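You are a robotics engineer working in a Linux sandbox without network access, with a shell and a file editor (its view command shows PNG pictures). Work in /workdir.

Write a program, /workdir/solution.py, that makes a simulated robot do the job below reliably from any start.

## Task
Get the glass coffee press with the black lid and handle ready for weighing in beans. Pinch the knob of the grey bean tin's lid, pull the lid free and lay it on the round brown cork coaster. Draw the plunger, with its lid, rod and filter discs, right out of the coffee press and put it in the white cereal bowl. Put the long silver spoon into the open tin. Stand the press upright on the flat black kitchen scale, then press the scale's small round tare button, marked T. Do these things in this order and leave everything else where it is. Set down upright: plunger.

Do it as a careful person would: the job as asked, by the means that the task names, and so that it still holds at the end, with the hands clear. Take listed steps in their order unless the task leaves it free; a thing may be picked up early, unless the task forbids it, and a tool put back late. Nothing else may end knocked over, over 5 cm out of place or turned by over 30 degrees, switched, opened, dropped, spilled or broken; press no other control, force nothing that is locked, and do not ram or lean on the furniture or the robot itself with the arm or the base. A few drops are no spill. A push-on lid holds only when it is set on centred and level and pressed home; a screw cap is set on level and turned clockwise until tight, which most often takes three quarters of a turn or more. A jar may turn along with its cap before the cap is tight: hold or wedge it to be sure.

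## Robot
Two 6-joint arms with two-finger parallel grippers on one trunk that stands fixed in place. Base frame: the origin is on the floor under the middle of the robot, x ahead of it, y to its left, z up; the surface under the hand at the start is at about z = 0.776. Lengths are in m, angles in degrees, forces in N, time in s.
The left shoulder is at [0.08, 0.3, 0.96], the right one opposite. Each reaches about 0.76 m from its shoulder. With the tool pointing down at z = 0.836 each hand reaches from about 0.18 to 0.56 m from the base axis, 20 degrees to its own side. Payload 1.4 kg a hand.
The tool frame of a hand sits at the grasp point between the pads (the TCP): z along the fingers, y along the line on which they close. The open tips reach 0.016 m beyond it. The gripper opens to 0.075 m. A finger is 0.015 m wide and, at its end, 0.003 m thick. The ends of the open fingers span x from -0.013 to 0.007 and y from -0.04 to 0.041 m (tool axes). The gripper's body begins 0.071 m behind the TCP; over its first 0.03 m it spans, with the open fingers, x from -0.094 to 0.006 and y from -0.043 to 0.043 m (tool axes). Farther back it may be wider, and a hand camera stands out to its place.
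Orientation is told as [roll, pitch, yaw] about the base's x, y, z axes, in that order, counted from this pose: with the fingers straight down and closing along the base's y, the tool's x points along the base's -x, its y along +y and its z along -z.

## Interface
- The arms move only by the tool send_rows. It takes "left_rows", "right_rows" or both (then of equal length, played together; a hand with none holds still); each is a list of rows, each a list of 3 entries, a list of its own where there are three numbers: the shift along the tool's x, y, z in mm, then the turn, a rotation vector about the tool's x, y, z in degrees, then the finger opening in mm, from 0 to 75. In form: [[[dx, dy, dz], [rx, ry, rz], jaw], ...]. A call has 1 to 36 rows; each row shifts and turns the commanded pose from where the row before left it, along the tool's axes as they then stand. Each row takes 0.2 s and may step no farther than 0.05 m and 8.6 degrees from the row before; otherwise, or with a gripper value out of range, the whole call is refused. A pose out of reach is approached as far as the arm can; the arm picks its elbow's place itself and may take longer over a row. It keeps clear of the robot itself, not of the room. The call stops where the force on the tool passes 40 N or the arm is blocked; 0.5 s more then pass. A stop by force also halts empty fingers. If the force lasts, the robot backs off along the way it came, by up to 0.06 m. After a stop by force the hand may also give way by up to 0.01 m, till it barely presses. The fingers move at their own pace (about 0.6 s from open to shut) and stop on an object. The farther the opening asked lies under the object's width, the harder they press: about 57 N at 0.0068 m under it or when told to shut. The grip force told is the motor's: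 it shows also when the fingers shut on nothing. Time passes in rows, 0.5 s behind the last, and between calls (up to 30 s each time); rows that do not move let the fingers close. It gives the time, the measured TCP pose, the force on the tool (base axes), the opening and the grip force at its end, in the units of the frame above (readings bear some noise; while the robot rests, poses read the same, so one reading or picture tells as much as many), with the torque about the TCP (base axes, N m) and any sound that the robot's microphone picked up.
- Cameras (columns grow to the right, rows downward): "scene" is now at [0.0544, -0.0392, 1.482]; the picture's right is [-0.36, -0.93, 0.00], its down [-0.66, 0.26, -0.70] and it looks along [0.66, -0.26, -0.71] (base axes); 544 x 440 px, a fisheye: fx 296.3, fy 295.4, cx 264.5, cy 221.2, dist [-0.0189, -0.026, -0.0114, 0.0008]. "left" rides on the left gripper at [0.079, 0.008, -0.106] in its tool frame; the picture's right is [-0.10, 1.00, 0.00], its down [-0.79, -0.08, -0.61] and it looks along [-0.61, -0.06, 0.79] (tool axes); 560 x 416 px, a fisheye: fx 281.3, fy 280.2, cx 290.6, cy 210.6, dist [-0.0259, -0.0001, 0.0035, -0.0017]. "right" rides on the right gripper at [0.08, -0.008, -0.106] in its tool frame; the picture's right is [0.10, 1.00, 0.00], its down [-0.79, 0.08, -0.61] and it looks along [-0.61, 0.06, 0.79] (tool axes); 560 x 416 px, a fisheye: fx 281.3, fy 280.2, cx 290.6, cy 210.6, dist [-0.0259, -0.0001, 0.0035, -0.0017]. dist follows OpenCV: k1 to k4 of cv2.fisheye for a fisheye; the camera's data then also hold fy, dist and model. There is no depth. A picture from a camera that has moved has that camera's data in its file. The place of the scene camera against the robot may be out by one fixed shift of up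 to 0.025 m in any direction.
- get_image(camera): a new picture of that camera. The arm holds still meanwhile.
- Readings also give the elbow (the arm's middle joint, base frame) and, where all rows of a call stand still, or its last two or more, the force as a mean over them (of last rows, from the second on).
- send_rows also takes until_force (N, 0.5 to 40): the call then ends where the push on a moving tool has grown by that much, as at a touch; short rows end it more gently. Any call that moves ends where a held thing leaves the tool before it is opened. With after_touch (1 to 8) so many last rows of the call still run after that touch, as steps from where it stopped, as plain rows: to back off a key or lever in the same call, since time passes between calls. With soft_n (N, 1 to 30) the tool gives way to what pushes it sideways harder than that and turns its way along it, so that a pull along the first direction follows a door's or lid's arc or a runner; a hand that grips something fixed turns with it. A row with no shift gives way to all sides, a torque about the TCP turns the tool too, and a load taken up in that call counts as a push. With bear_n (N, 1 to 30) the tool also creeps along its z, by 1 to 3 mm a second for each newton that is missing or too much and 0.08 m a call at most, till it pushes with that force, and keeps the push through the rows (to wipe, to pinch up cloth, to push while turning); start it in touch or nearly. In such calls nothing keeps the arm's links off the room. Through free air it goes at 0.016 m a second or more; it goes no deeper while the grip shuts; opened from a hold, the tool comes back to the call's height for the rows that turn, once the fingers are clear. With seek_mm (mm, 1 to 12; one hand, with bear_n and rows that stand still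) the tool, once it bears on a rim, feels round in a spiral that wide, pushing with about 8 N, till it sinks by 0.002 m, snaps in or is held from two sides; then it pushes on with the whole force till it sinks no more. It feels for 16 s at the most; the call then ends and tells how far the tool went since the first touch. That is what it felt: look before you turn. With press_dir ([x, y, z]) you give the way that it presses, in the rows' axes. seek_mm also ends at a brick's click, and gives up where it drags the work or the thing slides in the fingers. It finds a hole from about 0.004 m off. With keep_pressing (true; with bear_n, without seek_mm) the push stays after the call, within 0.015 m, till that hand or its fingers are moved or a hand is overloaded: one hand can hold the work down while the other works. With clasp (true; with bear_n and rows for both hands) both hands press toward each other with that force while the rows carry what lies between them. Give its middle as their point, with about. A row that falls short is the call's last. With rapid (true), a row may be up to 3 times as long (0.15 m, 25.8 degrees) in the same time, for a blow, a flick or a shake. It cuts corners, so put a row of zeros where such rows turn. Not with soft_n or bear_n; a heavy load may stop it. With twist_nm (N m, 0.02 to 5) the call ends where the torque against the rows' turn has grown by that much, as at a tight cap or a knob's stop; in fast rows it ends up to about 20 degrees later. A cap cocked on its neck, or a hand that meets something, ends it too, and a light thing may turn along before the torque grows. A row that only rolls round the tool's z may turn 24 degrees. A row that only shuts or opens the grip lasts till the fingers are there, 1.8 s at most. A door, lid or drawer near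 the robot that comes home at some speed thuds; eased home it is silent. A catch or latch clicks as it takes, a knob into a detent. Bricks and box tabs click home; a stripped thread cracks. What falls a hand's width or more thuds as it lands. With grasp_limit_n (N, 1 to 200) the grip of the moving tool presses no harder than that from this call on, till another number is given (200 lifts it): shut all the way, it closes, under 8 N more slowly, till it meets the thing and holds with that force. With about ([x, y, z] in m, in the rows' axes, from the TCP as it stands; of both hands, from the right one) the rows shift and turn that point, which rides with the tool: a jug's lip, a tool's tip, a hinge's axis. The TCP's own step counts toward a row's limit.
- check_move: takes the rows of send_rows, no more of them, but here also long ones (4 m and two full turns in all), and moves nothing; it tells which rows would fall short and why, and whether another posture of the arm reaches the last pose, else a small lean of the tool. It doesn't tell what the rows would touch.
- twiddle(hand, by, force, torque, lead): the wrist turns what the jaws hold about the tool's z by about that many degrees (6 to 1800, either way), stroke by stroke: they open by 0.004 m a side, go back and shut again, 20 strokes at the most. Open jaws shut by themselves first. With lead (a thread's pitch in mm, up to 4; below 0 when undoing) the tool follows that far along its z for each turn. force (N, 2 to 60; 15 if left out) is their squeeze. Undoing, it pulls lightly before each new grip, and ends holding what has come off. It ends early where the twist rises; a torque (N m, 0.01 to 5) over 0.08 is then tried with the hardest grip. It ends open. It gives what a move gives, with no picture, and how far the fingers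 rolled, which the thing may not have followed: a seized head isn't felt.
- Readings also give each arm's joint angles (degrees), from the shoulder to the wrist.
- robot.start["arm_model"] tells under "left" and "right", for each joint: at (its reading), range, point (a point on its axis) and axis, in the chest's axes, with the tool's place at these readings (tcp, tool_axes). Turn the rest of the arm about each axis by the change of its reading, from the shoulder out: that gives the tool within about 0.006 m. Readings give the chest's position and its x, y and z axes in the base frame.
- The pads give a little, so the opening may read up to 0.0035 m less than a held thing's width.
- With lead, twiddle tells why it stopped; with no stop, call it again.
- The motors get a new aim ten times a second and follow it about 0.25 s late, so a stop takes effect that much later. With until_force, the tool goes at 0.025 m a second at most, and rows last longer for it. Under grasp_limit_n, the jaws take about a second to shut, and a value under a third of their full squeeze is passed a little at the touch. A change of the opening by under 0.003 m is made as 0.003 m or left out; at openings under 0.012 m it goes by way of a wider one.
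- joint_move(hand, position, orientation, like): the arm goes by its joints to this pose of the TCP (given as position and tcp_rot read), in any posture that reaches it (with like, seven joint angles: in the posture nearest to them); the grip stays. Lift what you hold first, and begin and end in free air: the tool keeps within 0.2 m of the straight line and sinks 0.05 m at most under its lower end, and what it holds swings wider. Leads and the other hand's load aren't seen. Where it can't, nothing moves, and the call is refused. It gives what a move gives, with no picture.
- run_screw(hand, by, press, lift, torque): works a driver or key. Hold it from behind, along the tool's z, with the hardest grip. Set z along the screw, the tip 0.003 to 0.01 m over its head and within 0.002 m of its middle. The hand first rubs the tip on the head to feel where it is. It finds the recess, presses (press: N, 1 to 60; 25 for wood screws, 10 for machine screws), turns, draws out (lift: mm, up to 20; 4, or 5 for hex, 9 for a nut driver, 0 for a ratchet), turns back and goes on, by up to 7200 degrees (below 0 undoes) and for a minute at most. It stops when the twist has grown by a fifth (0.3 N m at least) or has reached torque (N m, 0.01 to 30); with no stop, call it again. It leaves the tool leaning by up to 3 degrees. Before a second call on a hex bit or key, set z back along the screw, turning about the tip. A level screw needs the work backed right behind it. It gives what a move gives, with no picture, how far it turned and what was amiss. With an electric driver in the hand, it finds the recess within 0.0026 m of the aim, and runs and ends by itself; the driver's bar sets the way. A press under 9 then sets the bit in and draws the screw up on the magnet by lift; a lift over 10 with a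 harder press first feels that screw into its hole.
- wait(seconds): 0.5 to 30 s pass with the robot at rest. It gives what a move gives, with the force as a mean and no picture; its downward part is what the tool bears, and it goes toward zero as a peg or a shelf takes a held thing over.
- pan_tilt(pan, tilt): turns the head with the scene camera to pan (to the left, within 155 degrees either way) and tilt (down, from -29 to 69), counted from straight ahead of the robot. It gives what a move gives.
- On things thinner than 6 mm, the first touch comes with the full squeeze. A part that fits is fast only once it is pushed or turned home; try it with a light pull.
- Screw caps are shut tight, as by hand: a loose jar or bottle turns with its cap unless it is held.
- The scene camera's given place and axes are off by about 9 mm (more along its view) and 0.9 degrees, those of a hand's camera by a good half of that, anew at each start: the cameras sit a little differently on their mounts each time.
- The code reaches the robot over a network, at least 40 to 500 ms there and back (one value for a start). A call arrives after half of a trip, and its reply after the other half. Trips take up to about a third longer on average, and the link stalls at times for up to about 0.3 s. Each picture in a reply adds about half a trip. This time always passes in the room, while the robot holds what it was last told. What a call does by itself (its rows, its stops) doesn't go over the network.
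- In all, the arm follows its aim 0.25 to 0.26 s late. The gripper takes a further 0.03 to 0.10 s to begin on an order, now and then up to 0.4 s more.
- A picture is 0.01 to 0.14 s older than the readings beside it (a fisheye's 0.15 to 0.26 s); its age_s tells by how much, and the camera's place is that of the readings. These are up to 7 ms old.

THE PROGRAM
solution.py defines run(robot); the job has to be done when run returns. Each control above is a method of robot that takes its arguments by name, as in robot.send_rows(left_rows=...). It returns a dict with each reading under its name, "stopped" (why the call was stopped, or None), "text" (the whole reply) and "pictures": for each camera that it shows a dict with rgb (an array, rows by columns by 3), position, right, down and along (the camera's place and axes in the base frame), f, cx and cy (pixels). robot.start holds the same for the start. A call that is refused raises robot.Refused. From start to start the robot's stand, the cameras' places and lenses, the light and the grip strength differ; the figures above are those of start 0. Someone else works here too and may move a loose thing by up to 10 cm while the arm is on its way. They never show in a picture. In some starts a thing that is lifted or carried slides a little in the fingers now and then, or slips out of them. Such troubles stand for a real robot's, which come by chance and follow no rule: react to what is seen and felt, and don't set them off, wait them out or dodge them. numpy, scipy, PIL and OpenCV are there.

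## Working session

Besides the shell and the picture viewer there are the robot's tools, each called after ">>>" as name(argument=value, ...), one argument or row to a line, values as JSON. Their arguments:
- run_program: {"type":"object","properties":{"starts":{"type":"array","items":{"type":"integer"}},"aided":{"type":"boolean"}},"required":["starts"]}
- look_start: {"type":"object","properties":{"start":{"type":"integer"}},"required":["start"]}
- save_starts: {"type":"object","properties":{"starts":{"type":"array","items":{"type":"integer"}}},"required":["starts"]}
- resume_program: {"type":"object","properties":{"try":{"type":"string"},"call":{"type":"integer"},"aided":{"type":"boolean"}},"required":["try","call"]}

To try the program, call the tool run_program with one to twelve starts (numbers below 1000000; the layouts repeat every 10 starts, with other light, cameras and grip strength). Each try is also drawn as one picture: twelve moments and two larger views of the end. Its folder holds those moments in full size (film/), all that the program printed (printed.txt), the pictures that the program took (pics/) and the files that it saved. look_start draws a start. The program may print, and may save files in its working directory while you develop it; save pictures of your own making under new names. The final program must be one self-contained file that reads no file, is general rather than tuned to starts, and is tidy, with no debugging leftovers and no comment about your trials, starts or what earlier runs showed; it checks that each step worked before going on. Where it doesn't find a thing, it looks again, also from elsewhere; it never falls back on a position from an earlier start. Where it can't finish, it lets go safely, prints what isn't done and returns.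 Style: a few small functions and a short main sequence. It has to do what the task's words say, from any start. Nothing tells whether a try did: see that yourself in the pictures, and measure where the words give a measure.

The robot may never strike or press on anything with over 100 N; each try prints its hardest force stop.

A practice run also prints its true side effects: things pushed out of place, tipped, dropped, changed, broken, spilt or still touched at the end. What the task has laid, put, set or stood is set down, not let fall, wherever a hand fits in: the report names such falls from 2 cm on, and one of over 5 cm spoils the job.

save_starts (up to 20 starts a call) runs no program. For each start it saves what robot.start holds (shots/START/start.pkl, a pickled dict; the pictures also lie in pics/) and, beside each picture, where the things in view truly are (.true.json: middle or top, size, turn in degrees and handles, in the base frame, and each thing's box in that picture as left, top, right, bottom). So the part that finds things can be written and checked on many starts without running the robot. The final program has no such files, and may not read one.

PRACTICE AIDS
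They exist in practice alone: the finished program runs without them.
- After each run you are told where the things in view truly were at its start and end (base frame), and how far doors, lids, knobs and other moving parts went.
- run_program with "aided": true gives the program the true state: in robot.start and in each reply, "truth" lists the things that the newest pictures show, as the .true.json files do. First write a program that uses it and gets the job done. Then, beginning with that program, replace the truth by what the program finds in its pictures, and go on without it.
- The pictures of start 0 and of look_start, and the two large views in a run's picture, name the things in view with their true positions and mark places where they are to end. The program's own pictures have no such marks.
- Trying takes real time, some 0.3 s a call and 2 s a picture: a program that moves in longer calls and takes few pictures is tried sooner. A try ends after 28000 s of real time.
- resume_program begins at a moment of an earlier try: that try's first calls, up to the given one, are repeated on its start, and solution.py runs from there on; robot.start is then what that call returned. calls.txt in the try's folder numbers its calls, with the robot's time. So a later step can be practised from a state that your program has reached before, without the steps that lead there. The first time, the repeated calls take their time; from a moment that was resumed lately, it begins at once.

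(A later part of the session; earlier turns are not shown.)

```bash
cd /workdir && ls runs | tail -12 && for s in 405 407 235 503 502; do echo == $s; grep -n '!!\|TROUBLE' runs/064_start$s/out.txt; done; tail -60 runs/064_start503/out.txt
```

```text
063_start504
063_start505
063_start506
063_start507
063_start508
063_start509
064_start235
064_start405
064_start407
064_start501
064_start502
064_start503
== 405
26:    !! 19 {'heard': 'pop'}
113:    !! 101 {'stopped': 'stopped in row 1 (left hand): the force on the tool passed its limit at 40 N (the readings are from after the stop); the commanded pose is now the measured one'}
114:TROUBLE stopped in row 1 (left hand): the force on the tool passed its limit at 40 N (the readings are from after the stop); the commanded pose is now the measured one
120:TROUBLE the fingers missed the spoon
211:    !! 193 {'heard': 'click'}
== 407
23:    !! 16 {'heard': 'pop'}
25:    !! 17 {'heard': 'snap'}
28:    !! 19 {'heard': 'pop'}
114:    !! 100 {'stopped': 'stopped in row 1 (left hand): the force on the tool passed its limit at 40 N (the readings are from after the stop); the commanded pose is now the measured one'}
115:TROUBLE stopped in row 1 (left hand): the force on the tool passed its limit at 40 N (the readings are from after the stop); the commanded pose is now the measured one
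121:TROUBLE the fingers missed the spoon
194:TROUBLE the press has swung in the fingers
224:    !! 203 {'heard': 'click'}
== 235
23:    !! 16 {'heard': 'pop'}
25:    !! 17 {'heard': 'snap'}
28:    !! 19 {'heard': 'pop'}
115:    !! 101 {'stopped': 'stopped in row 1 (left hand): the force on the tool passed its limit at 42 N (the readings are from after the stop); the commanded pose is now the measured one'}
116:TROUBLE stopped in row 1 (left hand): the force on the tool passed its limit at 42 N (the readings are from after the stop); the commanded pose is now the measured one
122:TROUBLE the fingers missed the spoon
217:    !! 197 {'heard': 'click'}
== 503
23:    !! 16 {'heard': 'pop'}
25:    !! 17 {'heard': 'snap'}
28:    !! 19 {'heard': 'pop'}
62:    !! 51 {'stopped': 'stopped in row 8 (right hand): the held thing left the tool; the commanded pose is now the measured one'}
63:TROUBLE stopped in row 8 (right hand): the held thing left the tool; the commanded pose is now the measured one
70:TROUBLE the plunger slipped
93:TROUBLE send_rows was refused: row 1 steps farther than a row can; nothing moved
96:TROUBLE send_rows was refused: row 1 steps farther than a row can; nothing moved
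99:TROUBLE send_rows was refused: row 1 steps farther than a row can; nothing moved
102:TROUBLE send_rows was refused: row 1 steps farther than a row can; nothing moved
105:TROUBLE send_rows was refused: row 1 steps farther than a row can; nothing moved
108:TROUBLE send_rows was refused: row 1 steps farther than a row can; nothing moved
111:TROUBLE send_rows was refused: row 1 steps farther than a row can; nothing moved
114:TROUBLE send_rows was refused: row 1 steps farther than a row can; nothing moved
117:TROUBLE send_rows was refused: row 1 steps farther than a row can; nothing moved
119:TROUBLE send_rows was refused: row 1 steps farther than a row can; nothing moved
121:TROUBLE send_rows was refused: row 1 steps farther than a row can; nothing moved
== 502
26:    !! 17 {'heard': 'pop'}
134:TROUBLE the spoon isn't where it was
226:    !! 227 {'heard': 'click'}
TROUBLE stopped in row 8 (right hand): the held thing left the tool; the commanded pose is now the measured one
    . set_jaw 52 r 95.8 0 lag [ 0.   0.4  0.4  1.3  0.  -0. ] Fz 0.3 w 0.0 q [ 27  -4 111  13  91   2]
    . set_jaw 54 r 98.5 12.5 lag [-0.   0.   0.1  0.8 -0.2 -0. ] Fz 1.2 w 0.013 q [ 27  -4 111  14  91   2]
    . set_jaw 55 r 99.9 16 lag [-0.   0.1  0.2  1.  -0.1  0. ] Fz 0.3 w 0.016 q [ 27  -4 111  14  91   2]
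    . set_jaw 56 r 101.6 60 lag [-0.   0.   0.2  0.9 -0.1 -0. ] Fz 1.2 w 0.0605 q [ 27  -4 111  14  91   2]
    . move 57 r 104.2 err [-4 -2 -7] 2.0 lag [-0.2  0.9 -0.4  1.1 -0.3 -0.1] Fz 0.6 w 0.0605 q [ 27 -11 112  23  91   3]
  released lid(-1,1,1) press(1,-3,0 y0) scale(1,-1,-1 y0) tin(1,-1,-1) coaster(0,2,-1) bowl(-1,-3,-1)
TROUBLE the plunger slipped
  look 11 scene lid:0.74/135(0,0,1) press:0.77/177(0,-2,0 y0) scale:0.81/100(2,-1,-1 y0) tin:0.68/95(1,-1,-1) bowl:0.95/76(0,-4,-1) 
  locate plunger True press plunger:0.99/26(1,-3,-2) 
  not yet plunger
  grip cost plunger 0.04 right
GRIP plunger right z [-0.41  0.71 -0.57] turn 0.0 cpu 21
    . reach 64 r 114.9 err [ 0 -1  2] 0.3 lag [-0.3  0.4 -0.7  0.8 -0.4 -0.6] Fz 2.1 w 0.0605 q [ 27 -28 120  29  90   3]
  look 12 right right:0.92/107 lid:0.75/126(-1,0,1) press:0.91/62(0,-2,0 y0) scale:0.53/25(2,-1,-1 y0) tin:0.73/95(1,-1,-1) coaster:0.00/0(0,1,-1) plunger:0.94/79(1,-2,-1) 
    . reach 66 r 117.4 err [-1  1 -4] 0.5 lag [-0.1 -0.4  0.   0.3 -0.4  0.3] Fz 0.0 w 0.0605 q [ 28 -12 122  12  91   3]
  look 13 right right:0.93/107 lid:0.78/106(-1,1,1) press:0.80/82(0,-3,0 y0) tin:0.69/95(1,-1,-1) coaster:0.46/18(0,1,-1) plunger:0.87/88(1,-3,-1) 
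    . move 68 r 120.5 err [1 0 0] 0.4 lag [ 0.2 -0.5  0.4  0.3  0.2  0.5] Fz 1.2 w 0.0605 q [ 28  -4 121   4  92   3]
    . settle 68 r 120.5 err [1 0 0] 0.4 lag [ 0.2 -0.5  0.4  0.3  0.2  0.5] Fz 1.2 w 0.0605 q [ 28  -4 121   4  92   3]
    . set_jaw 69 r 124.0 0 lag [ 0.1 -0.4  0.5 -0.1 -0.   0.2] Fz 0.1 w 0.0302 q [ 28  -4 121   4  91   3]
    . set_jaw 70 r 125.4 0 lag [ 0.1 -0.4  0.5 -0.1  0.1  0.2] Fz -0.1 w 0.0295 q [ 28  -4 121   4  91   3]
    . bear 71 r 126.4 1.3 lag [-0.  -0.   0.8  1.1 -0.1  0.2] Fz 0.8 w 0.0295 q [ 27  -4 121   4  91   3]
    . move 72 r 133.2 err [ 1  1 -2] 0.2 lag [-0.1 -0.2  1.2  0.5 -0.4 -0.1] Fz -6.4 w 0.0305 q [28  2 74 45 91  3]
    . set_jaw 73 r 134.7 0 lag [-0.1 -0.2  1.2  0.5 -0.4 -0.1] Fz -6.0 w 0.0305 q [28  2 74 45 91  3]
  look 14 right plunger:0.89/114(1,-4,0 t3/1) 
    . reach 75 r 136.5 err [ 1 -1 -1] 0.4 lag [ 0.3 -0.3  1.2  0.4  0.8 -0.4] Fz -6.2 w 0.0305 q [27  6 64 52 91  3]
  look 15 right plunger:0.89/114(0,-4,-1) 
  look 16 scene lid:0.73/135(-1,1,1) press:0.77/177(-1,-2,0 y0) scale:0.76/90(1,-1,-1 y0) tin:0.68/95(1,-1,-1) bowl:0.96/76(-1,-4,-1) plunger:0.98/56(1,-4,-1) 
    . move 78 r 138.5 err [ 0  0 -1] 0.2 lag [ 0.2 -0.   0.8  0.7  0.4  0.2] Fz -5.9 w 0.0305 q [27  6 64 52 90  3]
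    . move 79 r 144.9 err [ 32  19 134] 26.3 lag [  0.5  -4.3  -4.9 -14.7   0.4   0.8] Fz 13.4 w 0.0305 q [ 28  -8 109  -4  90   3]
TROUBLE send_rows was refused: row 1 steps farther than a row can; nothing moved
    . set_jaw 80 r 146.5 0 lag [  0.4  -4.3  -4.8 -14.9   0.3   0.7] Fz 13.2 w 0.0305 q [ 28  -8 109  -4  90   3]
      route room 171/171 obst 0 up 0.04 0.00 cpu 0.1
TROUBLE send_rows was refused: row 1 steps farther than a row can; nothing moved
    . set_jaw 81 r 148.2 0 lag [  0.4  -4.2  -4.8 -14.9   0.3   0.7] Fz 13.0 w 0.0305 q [ 28  -8 109  -4  90   3]
      route room 171/171 obst 0 up 0.04 0.00 cpu 0.1
TROUBLE send_rows was refused: row 1 steps farther than a row can; nothing moved
    . set_jaw 82 r 149.8 0 lag [  0.5  -4.2  -4.8 -14.9   0.4   0.8] Fz 13.2 w 0.0305 q [ 28  -8 109  -4  91   3]
      route room 171/171 obst 0 up 0.04 0.00 cpu 0.1
TROUBLE send_rows was refused: row 1 steps farther than a row can; nothing moved
    . set_jaw 83 r 151.4 0 lag [  0.4  -4.2  -4.9 -14.9   0.3   0.8] Fz 12.2 w 0.0305 q [ 28  -8 109  -4  90   3]
      route room 171/171 obst 0 up 0.04 0.00 cpu 0.1
TROUBLE send_rows was refused: row 1 steps farther than a row can; nothing moved
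    . set_jaw 84 r 153.1 0 lag [  0.4  -4.2  -4.9 -14.9   0.3   0.8] Fz 12.8 w 0.0305 q [ 28  -8 109  -4  90   3]
      route room 171/171 obst 0 up 0.04 0.00 cpu 0.1
TROUBLE send_rows was refused: row 1 steps farther than a row can; nothing moved
    . set_jaw 85 r 154.7 0 lag [  0.5  -4.2  -4.9 -14.9   0.4   0.8] Fz 13.4 w 0.0305 q [ 28  -8 109  -4  90   3]
      route room 171/171 obst 0 up 0.04 0.00 cpu 0.1
TROUBLE send_rows was refused: row 1 steps farther than a row can; nothing moved
    . set_jaw 86 r 156.4 0 lag [  0.4  -4.2  -4.9 -14.9   0.3   0.8] Fz 13.4 w 0.0305 q [ 28  -8 109  -4  90   3]
      route room 171/171 obst 0 up 0.04 0.00 cpu 0.1
TROUBLE send_rows was refused: row 1 steps farther than a row can; nothing moved
Not done (send_rows was refused: row 1 steps farther than a row can; nothing moved): standing the plunger in the bowl; putting the spoon in the tin; standing the press on the scale; taring the scale
      route room 25/26 obst 25 up 0.04 0.00 cpu 0.1
TROUBLE send_rows was refused: row 1 steps farther than a row can; nothing moved
      route room 25/26 obst 25 up 0.04 0.00 cpu 0.1
TROUBLE send_rows was refused: row 1 steps farther than a row can; nothing moved
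      route room 25/26 obst 25 up 0.04 0.00 cpu 0.1
TROUBLE send_rows was refused: row 1 steps farther than a row can; nothing moved
END cpu 24
```

```bash
cd /workdir && cat src/p5_rig.py src/p6_job.py
```

```text
# ---------------------------------------------------------------- moving and looking

STIFFNESS = np.array([80, 80, 80, 10.5, 10.5, 10.5])  # N m for each radian that a joint gives way
FRICTION = np.radians([0.22, 0.6, 0.45, 0.55, 0.35, 0.35])  # how far a joint trails its aim
SLOW, STEADY, BRISK = 0.007, 0.018, 0.035  # m a row
PARKINGS = np.radians([[-50, -14, 98, 66, 90, 0], [10, -45, 100, 85, 90, 0], [-110, -14, 98, 66, 90, 0]])
PEERING = np.radians([45, 35, 80, 55, 100])  # all joints but the first, with the hand's camera looking straight down


class Rig:
    """Drives the robot in true poses, making up for its soft joints."""

    def __init__(self, robot):
        self.robot, self.readings, self.world = robot, robot.start, World(robot.start)
        self.aim = dict(self.world.joints)
        self.jaw = dict.fromkeys(SIDE, 75)
        self.load = dict.fromkeys(SIDE, (0.0, np.zeros(3)))
        self.parkings, self.refuge, self.origin = list(PARKINGS), dict(self.aim), None

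    def call(self, control, **arguments):
        try:
            self.readings = getattr(self.robot, control)(**arguments)
        except self.robot.Refused as refusal:
            raise Trouble(f"{control} was refused: {refusal}") from refusal
        self.world.joints = {hand: solve_joints(hand, read_pose(self.readings, hand)) for hand in SIDE}

    def sag(self, hand, q):
        """What has to be added to the joints' aims for them to bear the hand's load."""
        weight, point = self.load[hand]
        heights = np.array([apply(links(hand, q + step)[-1], point)[2] for step in 1e-5 * np.eye(7, 6)])
        return weight * (heights[:6] - heights[6]) / 1e-5 / STIFFNESS

    def play(self, hand, aims, rest=0, **options):
        """Sends one row for each of these joint aims, and then some rows that stand still."""
        aims = [self.aim[hand], *np.clip(aims, JOINT_MIN - np.radians([0, 0, 5, 0, 0, 0]), JOINT_MAX)]
        poses = [links(hand, q)[-1] for q in aims + aims[-1:] * rest]
        twists = [to_twist(inverse(a) @ b) for a, b in zip(poses, poses[1:])]
        rows = [[(1000 * twist[:3]).tolist(), np.degrees(twist[3:]).tolist(), self.jaw[hand]] for twist in twists]
        for done in range(0, len(rows), 36):
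            self.call("send_rows", **{hand + "_rows": rows[done:done + 36]}, **options)
            stop = self.readings["stopped"] or next((key for key in self.readings if "out of reach" in key), None)
            if stop:
                self.aim[hand] = self.world.joints[hand] + self.sag(hand, self.world.joints[hand])
                raise Trouble(stop)
        self.aim[hand] = aims[-1]

    def follow(self, hand, path, pace):
        """Goes along a joint path, with the aims ahead of it by the friction and the sag."""
        q, aims = self.world.joints[hand], []
        lead = np.clip(self.aim[hand] - self.sag(hand, q) - q, -2.5 * FRICTION, 2.5 * FRICTION)
        for goal in path:
            marks = [links(hand, mark)[-1] for mark in np.linspace(q, goal, 9)]
            count = 8 * np.max([np.divide(gap(a, b), (pace, 6.0)) for a, b in zip(marks, marks[1:])])
            for step in np.diff(np.linspace(q, goal, int(np.ceil(count - 0.01)) + 1), axis=0):
                q, lead = q + step, lead + np.clip(FRICTION * np.sign(step) - lead, -2 * abs(step), 2 * abs(step))
                aims.append(q + lead + self.sag(hand, q))
        if aims:
            self.play(hand, [(self.aim[hand] + aims[0]) / 2, *aims], rest=1)

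    def nudge(self, hand, change):
        count = int(abs(change).max() / 0.025) + 2
        self.play(hand, np.linspace(self.aim[hand], self.aim[hand] + change, count)[1:], rest=1)

    def steer(self, hand, motion):
        """Moves the tool's aim, and so keeps up its push on what it touches; a stretched arm stops short."""
        change = solve_joints(hand, motion @ links(hand, self.aim[hand])[-1]) - self.aim[hand]
        self.nudge(hand, change / max(abs(change).max() / 0.09, 1))

    def move(self, hand, pose, pace=SLOW):
        """Moves the tool in a straight line."""
        path = [self.world.joints_for(hand, mark) for mark in line(self.world.pose(hand), pose, 0.9 * pace)]
        self.follow(hand, path, pace)

    def settle(self, hand, pose):
        """Corrects what is left of the way to a pose in free air."""
        for _ in range(3):
            if gap(self.world.pose(hand), pose)[0] > 0.003:
                self.nudge(hand, np.clip(self.world.joints_for(hand, pose) - self.world.joints[hand], -0.03, 0.03))

    def bear(self, hand, weight, point=None):
        """Takes up a weight (N; below zero it presses down) at a point of the tool's frame."""
        q = self.world.joints[hand]
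        before = self.sag(hand, q)
        self.load[hand] = weight, self.load[hand][1] if point is None else point
        self.nudge(hand, self.sag(hand, q) - before)

    def set_jaw(self, hand, opening, squeeze=200):
        self.jaw[hand] = opening
        self.play(hand, [self.aim[hand]], rest=3, grasp_limit_n=squeeze)
        return self.readings[hand + "_width"]

    def travel(self, hand, goal):
        route = Space(self.world, hand, self.jaw[hand]).route(self.world.joints[hand], goal)
        self.follow(hand, route, STEADY if self.world.riders(hand) else BRISK)

    def swing(self, hand, posture):
        """Folds an empty arm up, high over the counter, and only then turns it to a folded posture."""
        if abs(self.world.joints[hand] - posture).max() > 0.05:
            self.travel(hand, np.r_[self.world.joints[hand][0], posture[1:]])
            pose = links(hand, posture)[-1]
            angles = Rotation.from_matrix((pose @ inverse(pointing(0, 0)))[:3, :3]).as_euler("xyz", degrees=True)
            self.call("joint_move", hand=hand, position=pose[:3, 3].tolist(), orientation=angles.tolist(),
                      like=np.insert(np.degrees(posture), 2, 0).tolist())
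            self.aim[hand] = posture

    def assume(self, hand, posture):
        """Takes an arm to a posture by any free way."""
        if not self.world.riders(hand) and abs(posture[0] - self.world.joints[hand][0]) > 0.4:
            self.swing(hand, np.r_[posture[0], PARKINGS[0][1:]])
        self.travel(hand, posture)

    def reach(self, hand, pose):
        self.assume(hand, np.clip(self.world.joints_for(hand, pose), JOINT_MIN, JOINT_MAX))

    def park(self):
        """Clears the scene camera's view; a hand that holds something goes back over where it took it."""
        for hand in SIDE:
            if self.world.riders(hand):
                self.travel(hand, self.refuge[hand])
            else:
                self.swing(hand, self.parkings[0])

    def picture(self, camera):
        return View(camera, self.robot.get_image(camera=camera)["pictures"][camera], self.readings)

    def look(self, camera, wanted):
        """Refines all that a camera shows. Gives the view, and for each wanted thing in it whether it is in place."""
        world, view = self.world, self.picture(camera)
        if camera in SIDE:
            world.age(camera)
            if self.jaw[camera]:
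                world.observe(view, [camera])
        shown = world.in_view(view)
        seen = world.observe(view, shown)
        for name in (*wanted, *world.riders(camera)):
            if name in shown and name not in seen:
                if world.holder[name] == camera:
                    world.allow_slip(name)
                else:
                    world.loosen(name, sliding(name, 8) if world.holder[name] == "counter" else DROPPED)
                seen = seen + world.observe(view, [name])
        return view, {name: name in seen for name in wanted if name in shown}


# ---------------------------------------------------------------- the chores

HEADINGS = range(0, 360, 15)


def all_round(seat, step=10):
    return [spin(2, np.radians(turn)) @ seat for turn in range(0, 360, step)]


def spoon_grip(along, pitch, lean):
    """Across the raised part of the handle, with the fingertips just off the counter."""
    grip = shift(*spoon_handle(along)[0]) @ spin(0, np.radians(lean)) @ pointing(180, pitch) @ shift(0.001)
    lowest = min(apply(grip, points)[:, 2].min() for points, _ in gripper(0.009)[:4])
    return shift(y=0.01 * grip[1, 2]) @ backed(grip, (lowest - 0.001) / grip[2, 2])


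def pinched_spoon(seat, width):
    """The pads centre the spoon's handle and roll it till they lie on its edges or, at a small width, on its faces."""
    handle = shift(*spoon_handle(-0.02)[0]) @ spin(1, -0.16)
    held = seat @ handle
    axis = held[:3, 2 if width < 0.004 else 1]
    turn = unit(np.cross(axis, [0, axis[1], 0])) * np.arccos(min(abs(axis[1]), 1))
    return shift(held[0, 3], 0, 0.008) @ from_twist([0, 0, 0, *turn]) @ shift(*-held[:3, 3]) @ seat


def leaning_spoon(roll):
    """The spoon's pose in the tin, with its bowl down."""
    return shift(0.026, 0, 0.012) @ spin(1, np.radians(59)) @ spin(0, np.radians(roll)) @ shift(-0.094, 0, -0.008)


def press_seat(short, turn):
    """A (cost, pose) of the press on the scale: best in the pan's middle, with its handle away from the button."""
    return short * 60 + (abs(turn + 60) < 45), shift(y=-short) @ PLACES["press"][1] @ spin(2, np.radians(turn))


def touching(point, *orientation):
    return shift(*point) @ pointing(*orientation) @ shift(*-FINGERTIP)


LID = Chore("lid", "coaster",
            grips=[(abs(tilt - 25) / 60, pointing(heading, tilt) @ shift(0.0015, 0, -0.007))
                   for heading in HEADINGS for tilt in range(5, 70, 10)],
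            seats=[(0, seat) for seat in all_round(PLACES["lid"][1])],
            opening=50, widths=(0.015, 0.026), rise=0.045, hover=0.03, weight=0.7, leeway=0.02)
PLUNGER = Chore("plunger", "bowl",
                grips=[(abs(tilt - 55) / 60 + 200 * short, pointing(heading, tilt) @ shift(0.004, 0, -short))
                       for heading in HEADINGS for tilt in range(35, 110, 10) for short in (0, 0.009)],
                seats=[(0, seat) for seat in all_round(PLACES["plunger"][1])],
                opening=60, widths=(0.023, 0.035), rise=0.178, hover=0.075, weight=1.3, leeway=0.02)
# Leaning fingers get the spoon's handle by its flat faces; held by its edges, it may swing down.
SPOON = Chore("spoon", "tin",
              grips=[(cost * (2.4 + (pitch / 40) ** 2 + abs(abs(lean) - 35) / 10), spoon_grip(along, pitch, lean))
                     for cost, along in ((1, -0.02), (1.5, -0.035))
                     for pitch in range(-20, 41, 10) for lean in range(-55, 56, 5)],
              seats=[(abs(roll) / 100, seat)
                     for roll in range(-90, 91, 30) for seat in all_round(leaning_spoon(roll), 15)],
              opening=32, widths=(0.0004, 0.016), rise=0.035, hover=0.11, weight=0.3, leeway=0.03, slant=0.25)
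BY_HANDLE = [(cost, shift(0.097, 0, height) @ pointing(heading, tilt) @ shift(z=0.002))
             for heading in (-90, 90) for cost, tilt, height in ((0, 74, 0.092), (0.3, 80, 0.098))]
BY_RIM = [(5 + tilt / 60, grip) for heading in (-90, 90) for tilt in (10, 25, 40, 55)
          for grip in all_round(shift(0.046, 0, 0.168) @ pointing(heading, tilt), 15)[3:-2]]
PRESS = Chore("press", "scale",
              grips=BY_HANDLE + BY_RIM,
              seats=[press_seat(short, turn) for short in (0, 0.01, 0.02) for turn in range(-180, 180, 10)],
              opening=44, widths=(0.001, 0.022), rise=0.045, hover=0.025, weight=4.1, leeway=0.02)
TAPS = [(abs(tilt - 30) / 60, [touching(BUTTON, heading, tilt)]) for heading in HEADINGS for tilt in range(15, 56, 5)]
SWEEPS = [((tilt + abs(skew)) / 60, [touching([along, side * y, 0.004], side * 90 + skew, tilt - steeper, roll)
                                     for y, steeper in ((0.014, 0), (-0.046, 10))])
          for along in (-0.075, -0.045) for side in (-1, 1) for roll in (-90, 90)
          for skew in range(-45, 46, 15) for tilt in range(25, 66, 5)]


# ---------------------------------------------------------------- finding and checking

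SOLIDS = ("press", "scale", "tin", "coaster", "bowl", "lid", "plunger")


def survey(rig, wanted):
    """Makes sure where these things are, with the head and the arms elsewhere if need be. Gives the last view."""
    world, in_place = rig.world, {}
    for glance in np.repeat([0, 30, -30, 70, -70], len(PARKINGS)):
        rig.park()
        x, y, _ = sum((world.pose(name)[:3, 3] for name in world.things), np.array([0.01, 0, 0]))
        rig.call("pan_tilt", pan=float(np.clip(np.degrees(np.arctan2(y, x)) + glance, -150, 150)), tilt=52)
        loose = [name for name in SOLIDS if world.holder.get(name) not in SIDE]
        view, verdicts = rig.look("scene", loose)
        in_place.update(verdicts)
        for name in loose:
            if not in_place.get(name, name in world.holder) and locate(world, view, name):
                in_place.update(dict.fromkeys([name, *world.riders(name)], True))
        lost = [name for name in SOLIDS if not world.known(name) or (name in wanted and not in_place.get(name, True))]
        if not lost:
            return view
        rig.parkings.append(rig.parkings.pop(0))
    for name in set(lost) & set(NESTS):
        world.forget(NESTS[name][0])
    raise Trouble("can't find the " + " or the ".join(lost))


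def find_spoon(rig):
    """The spoon hardly shows from afar, so the hands' cameras sweep the counter for it. Gives what it is on or in."""
    world, tin = rig.world, rig.world.pose("tin")[:3, 3]
    hands, sightings, in_tin = sorted(SIDE, key=lambda hand: np.linalg.norm(tin - shoulder(hand))), [], []
    for turns, hand in itertools.product([(-56, -42, -28, -14), (-84, -70, 0, 14)], hands):
        rig.jaw[hand] = 15
        for turn in turns:
            rig.assume(hand, np.r_[np.radians(np.clip(turn - SIDE[hand] * bearing(hand, tin), -140, 45)), PEERING])
            view, in_place = rig.look(hand, ["tin"])
            sightings.append(sight_spoon(world, view))
            if in_place.get("tin"):
                in_tin.append(spoon_in_tin(world, view))
        rig.park()
        if 2 * sum(in_tin) > len(in_tin) > 1:
            return "tin"
        score, pose = max(sightings, key=first)
        if score > 0.6:
            break
    if not note_spoon(world, score, pose):
        raise Trouble("can't find the spoon")
    return "counter"


def confirm(rig, cameras, name):
    """Looks at a thing again, and breaks the step off if it isn't where it was."""
    world, verdicts = rig.world, []
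    for camera in cameras:
        view, in_place = rig.look(camera, [name])
        verdicts += in_place.values()
        if name == "spoon":
            verdicts.append(note_spoon(world, *SpoonSearch(world, view).sideways(world.pose(name))))
    if verdicts and not any(verdicts):
        raise Trouble(f"the {name} isn't where it was")


def is_done(rig, view, chore):
    world = rig.world
    if chore is SPOON:
        return world.holder.get("spoon") != "counter" and (spoon_in_tin(world, view) or find_spoon(rig) == "tin")
    seat = world.seat(chore.thing)
    return (world.holder[chore.thing] == chore.place and tilt_of(seat) < 10
            and min(gap(seat, goal)[0] for _, goal in chore.seats) < chore.leeway)


# ---------------------------------------------------------------- handling

AWKWARD = 7.5  # cost of a grip at the edge of the arm's reach
GENTLE = 6  # N; under this squeeze the fingers close slowly
GIVE = 0.004  # how much closer than planned the hand may come to things once it has had a good look
DEPTH_OFFSET = 0.004  # along the fingers, from the held plunger's fitted outline to its axis


def close_in(rig, hand, name, grip):
    """Nears a tool pose on a thing, looking at the thing on the way."""
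    world = rig.world
    stand = world.holder[name] if name in NESTS and world.holder[name] == NESTS[name][0] else name
    space = Space(world, hand, rig.jaw[hand])
    far = [distance for distance in (0.13, 0.1, 0.075) if space.cost([backed(world.pose(name) @ grip, distance)]) < 3]
    for distance in (*far[:1], STANDOFF):
        rig.reach(hand, backed(world.pose(name) @ grip, distance))
        world.loosen(stand, sliding(stand, 2))
        confirm(rig, [hand], stand)
    if Space(world, hand, 0, [name, world.holder[name]]).cost([world.pose(name) @ grip], GIVE) == np.inf:
        raise Trouble(f"this grip doesn't reach the {name}")


def touch(rig, hand, name, pose):
    """Lowers the shut fingers to a tool pose on a thing."""
    rig.jaw[hand] = 0
    close_in(rig, hand, name, pose)
    tool = rig.world.pose(name) @ pose
    rig.move(hand, shift(z=0.01) @ tool)
    rig.settle(hand, shift(z=0.01) @ tool)
    rig.move(hand, shift(z=-0.003) @ tool)


def lift_off(rig, hand):
    rig.bear(hand, 0.0)
    rig.move(hand, shift(z=0.012) @ backed(rig.world.pose(hand)))


def draw_near(rig, missed):
    """Sweeps the spoon's handle toward the robot if it lies awkwardly for a grip, and tells whether it did."""
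    cost, hand, stroke = best_stroke(rig.world, "spoon", SWEEPS)
    if cost == np.inf or best_grip(rig.world, SPOON, missed)[0] < AWKWARD:
        return False
    touch(rig, hand, "spoon", stroke[0])
    with suppress(Trouble):
        rig.bear(hand, -2.0, FINGERTIP)
        rig.move(hand, rig.world.pose("spoon") @ stroke[1])
    rig.world.forget("spoon")
    lift_off(rig, hand)
    return True


def let_go(rig, hand, chore):
    """Takes the strain off the arm, opens the fingers little by little and backs away, never downward."""
    if chore.thing == "spoon" and rig.world.holder.get("spoon") == "counter":
        rig.world.forget("spoon")
    rig.load[hand] = 0.0, np.zeros(3)
    rig.nudge(hand, rig.world.joints[hand] - rig.aim[hand])
    width = max(1000 * rig.readings[hand + "_width"], 12)
    for stage in (width + 0.5, width + 4, max(chore.opening, width + 4)):
        rig.set_jaw(hand, min(stage, 75))
    tool = rig.world.pose(hand)
    rig.move(hand, shift(z=2 * STANDOFF * max(tool[2, 2], 0)) @ backed(tool))


def scoop(rig, hand):
    """Rests the fingertips on the counter; of slanting fingers the lower one slides in under the spoon's handle."""
    spoon = rig.world.pose("spoon")
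    rig.bear(hand, -2.5, FINGERTIP)
    for _ in range(3):
        tool = inverse(spoon) @ rig.world.pose(hand)
        aside = apply(inverse(tool), spoon_handle(-0.02))[0, 1] + 0.02 * tool[2, 1]
        if abs(aside) > 0.003:
            rig.steer(hand, shift(*aside / tool[1, 1] * spoon[:3, 1]))
    rig.steer(hand, shift(z=-0.016 * abs(tool[2, 1])))


def bed_in(rig, hand):
    """Circles with the held thing, so that it slides down into the hollow that it is pressed on."""
    aim, turns = links(hand, rig.aim[hand])[-1], np.linspace(0, 6 * np.pi, 25)[1:]
    offsets = 0.009 * np.sin(turns / 6) * [np.cos(turns), np.sin(turns)]
    rig.play(hand, [solve_joints(hand, shift(x, y) @ aim) for x, y in offsets.T], rest=1)


def stand_plumb(rig, hand):
    """The plunger swivels in the bowl and stands only if it is plumb, so its top is swung over the bowl's middle."""
    world = rig.world
    rig.bear(hand, -2.5)
    for _ in range(5):
        bed_in(rig, hand)
        world.loosen("plunger", spread(1, 3))
        rig.look(hand, [])
        top = apply(world.pose("plunger"), 0.07 * UP) + DEPTH_OFFSET * world.pose(hand)[:3, 2]
        pivot = apply(world.pose("bowl"), 0.065 * UP)
        turn = np.cross(unit(top - pivot), UP)
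        if np.linalg.norm(turn) < np.radians(0.7):
            return
        rig.steer(hand, shift(*pivot) @ from_twist([0, 0, 0, *np.clip(turn, -0.06, 0.06)]) @ shift(*-pivot))


def check_hold(rig, chore):
    """Breaks the step off if the thing has slipped out of the fingers."""
    hand = rig.world.holder.get(chore.thing)
    if hand in SIDE and rig.set_jaw(hand, 0) < 0.7 * chore.widths[0]:
        rig.world.forget(chore.thing)
        let_go(rig, hand, chore)
        raise Trouble(f"the {chore.thing} slipped")


def pick_up(rig, chore, missed):
    world, name = rig.world, chore.thing
    hand, grip, turn = plan(world, chore, missed)
    rig.jaw[hand] = chore.opening
    close_in(rig, hand, name, grip)
    tool, width = world.pose(name) @ grip, 0.0
    with suppress(Trouble):
        rig.move(hand, tool)
        if chore is SPOON:
            scoop(rig, hand)
        else:
            rig.settle(hand, tool)
        rig.set_jaw(hand, 0, GENTLE)
        width = rig.set_jaw(hand, 0)
    if not chore.widths[0] < width < chore.widths[1]:
        missed.append((hand, grip))
        let_go(rig, hand, chore)
        raise Trouble(f"the fingers missed the {name}")
    raised, seat = shift(z=chore.rise) @ world.pose(hand), inverse(world.pose(hand)) @ world.pose(name)
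    rig.origin = world.holder[name], world.seat(name) @ spin(2, turn), inverse(seat)
    world.put(name, hand, pinched_spoon(seat, width) if chore is SPOON else seat, HELD)
    rig.refuge[hand] = world.joints_for(hand, raised)
    rig.bear(hand, chore.weight, world.seat(name)[:3, 3])
    rig.move(hand, raised)
    check_hold(rig, chore)
    rig.look(hand, [])
    if gap(inverse(world.base[name]), inverse(world.seat(name)))[0] > 0.012:
        put_back(rig, chore)
        raise Trouble(f"the {name} slid too far in the fingers to be carried")


def set_down(rig, chore):
    """Lowers the held thing onto its place and lets go; false if that is out of reach or the way is blocked."""
    world, name = rig.world, chore.thing
    hand, held = world.holder[name], world.seat(name)
    cost, seat = best_seat(Space(world, hand, 0, [name]), chore, inverse(held), GIVE)
    if cost == np.inf:
        return False

    def above(height):
        return chore.lifted(world.pose(chore.place) @ seat, height) @ inverse(world.seat(name))

    rig.reach(hand, above(chore.hover))
    world.loosen(name, HELD)
    confirm(rig, [hand, "scene"], chore.place)
    if gap(held, world.seat(name))[1] > 8:
        raise Trouble(f"the {name} has swung in the fingers")
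    rig.move(hand, above(chore.hover))
    rig.move(hand, above(0.012))
    if world.pose(hand)[2, 3] > above(0.035)[2, 3]:
        rig.move(hand, above(chore.hover))
        return False
    rig.settle(hand, above(0.012))
    rig.move(hand, above(-0.003))
    if chore.place == "bowl":
        stand_plumb(rig, hand)
    rig.bear(hand, 0.0)
    world.put(name, chore.place, seat, spread([4, 4, 1], [1, 1, 3]))
    let_go(rig, hand, chore)
    rig.look(hand, [name])
    return True


def put_back(rig, chore):
    """Sets the held thing down as it stood before or, failing that, with the hand as it was then."""
    place, seat, grip = rig.origin
    seats = [(0, seat), (5, seat @ grip @ rig.world.seat(chore.thing))]
    set_down(rig, replace(chore, place=place, seats=seats, hover=chore.rise))


# ---------------------------------------------------------------- the job

def transfer(rig, chore, missed):
    """One go at moving a thing to its place; true once it is seen there."""
    check_hold(rig, chore)
    view = survey(rig, [chore.thing, chore.place])
    if rig.world.holder.get(chore.thing) not in SIDE:
        if is_done(rig, view, chore):
            return True
        if chore is SPOON and draw_near(rig, missed):
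            return False
        pick_up(rig, chore, missed)
    if not set_down(rig, chore):
        put_back(rig, chore)
    return False


def tare(rig, chore, missed):
    """One go at the tare button, with a push that grows till it clicks; true once the scale shows zero."""
    survey(rig, ["scale"])
    cost, hand, (tap,) = best_stroke(rig.world, "scale", TAPS)
    if cost == np.inf:
        raise Trouble("the tare button is out of reach")
    touch(rig, hand, "scale", tap)
    heard = rig.readings.get("heard", "")
    for force in (7, 14, 26):
        rig.bear(hand, -force, FINGERTIP)
        if "click" in heard + rig.readings.get("heard", ""):
            break
    lift_off(rig, hand)
    return shows_zero(rig.world, rig.look(hand, ["scale"])[0])


def persist(rig, step, chore):
    """Repeats a step till it is seen to have worked; tells what went wrong if it never does."""
    missed = []
    for _ in range(10):
        try:
            if step(rig, chore, missed):
                return None
            reason = "the result doesn't look right"
        except (Trouble, ValueError, cv2.error) as trouble:
            reason = str(trouble)
    return reason


def get_ready(rig):
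    for name, (holder, seat) in NESTS.items():
        rig.world.put(name, holder, seat, SEATED)
    for hand in SIDE:
        with suppress(Trouble):
            rig.move(hand, shift(z=0.15) @ rig.world.pose(hand) @ spin(1, -0.2), BRISK)


def stand_clear(rig, chore):
    """Puts back what is still held, and parks the arms."""
    for _ in range(3):
        with suppress(Trouble):
            if chore and rig.world.holder.get(chore.thing) in SIDE:
                put_back(rig, chore)
            rig.park()


STEPS = [
    ("laying the tin's lid on the coaster", transfer, LID),
    ("standing the plunger in the bowl", transfer, PLUNGER),
    ("putting the spoon in the tin", transfer, SPOON),
    ("standing the press on the scale", transfer, PRESS),
    ("taring the scale", tare, None),
]


def run(robot):
    rig = Rig(robot)
    get_ready(rig)
    for done, (_, step, chore) in enumerate(STEPS):
        reason = persist(rig, step, chore)
        if reason:
            print(f"Not done ({reason}):", "; ".join(words for words, _, _ in STEPS[done:]))
            break
    stand_clear(rig, chore)
```

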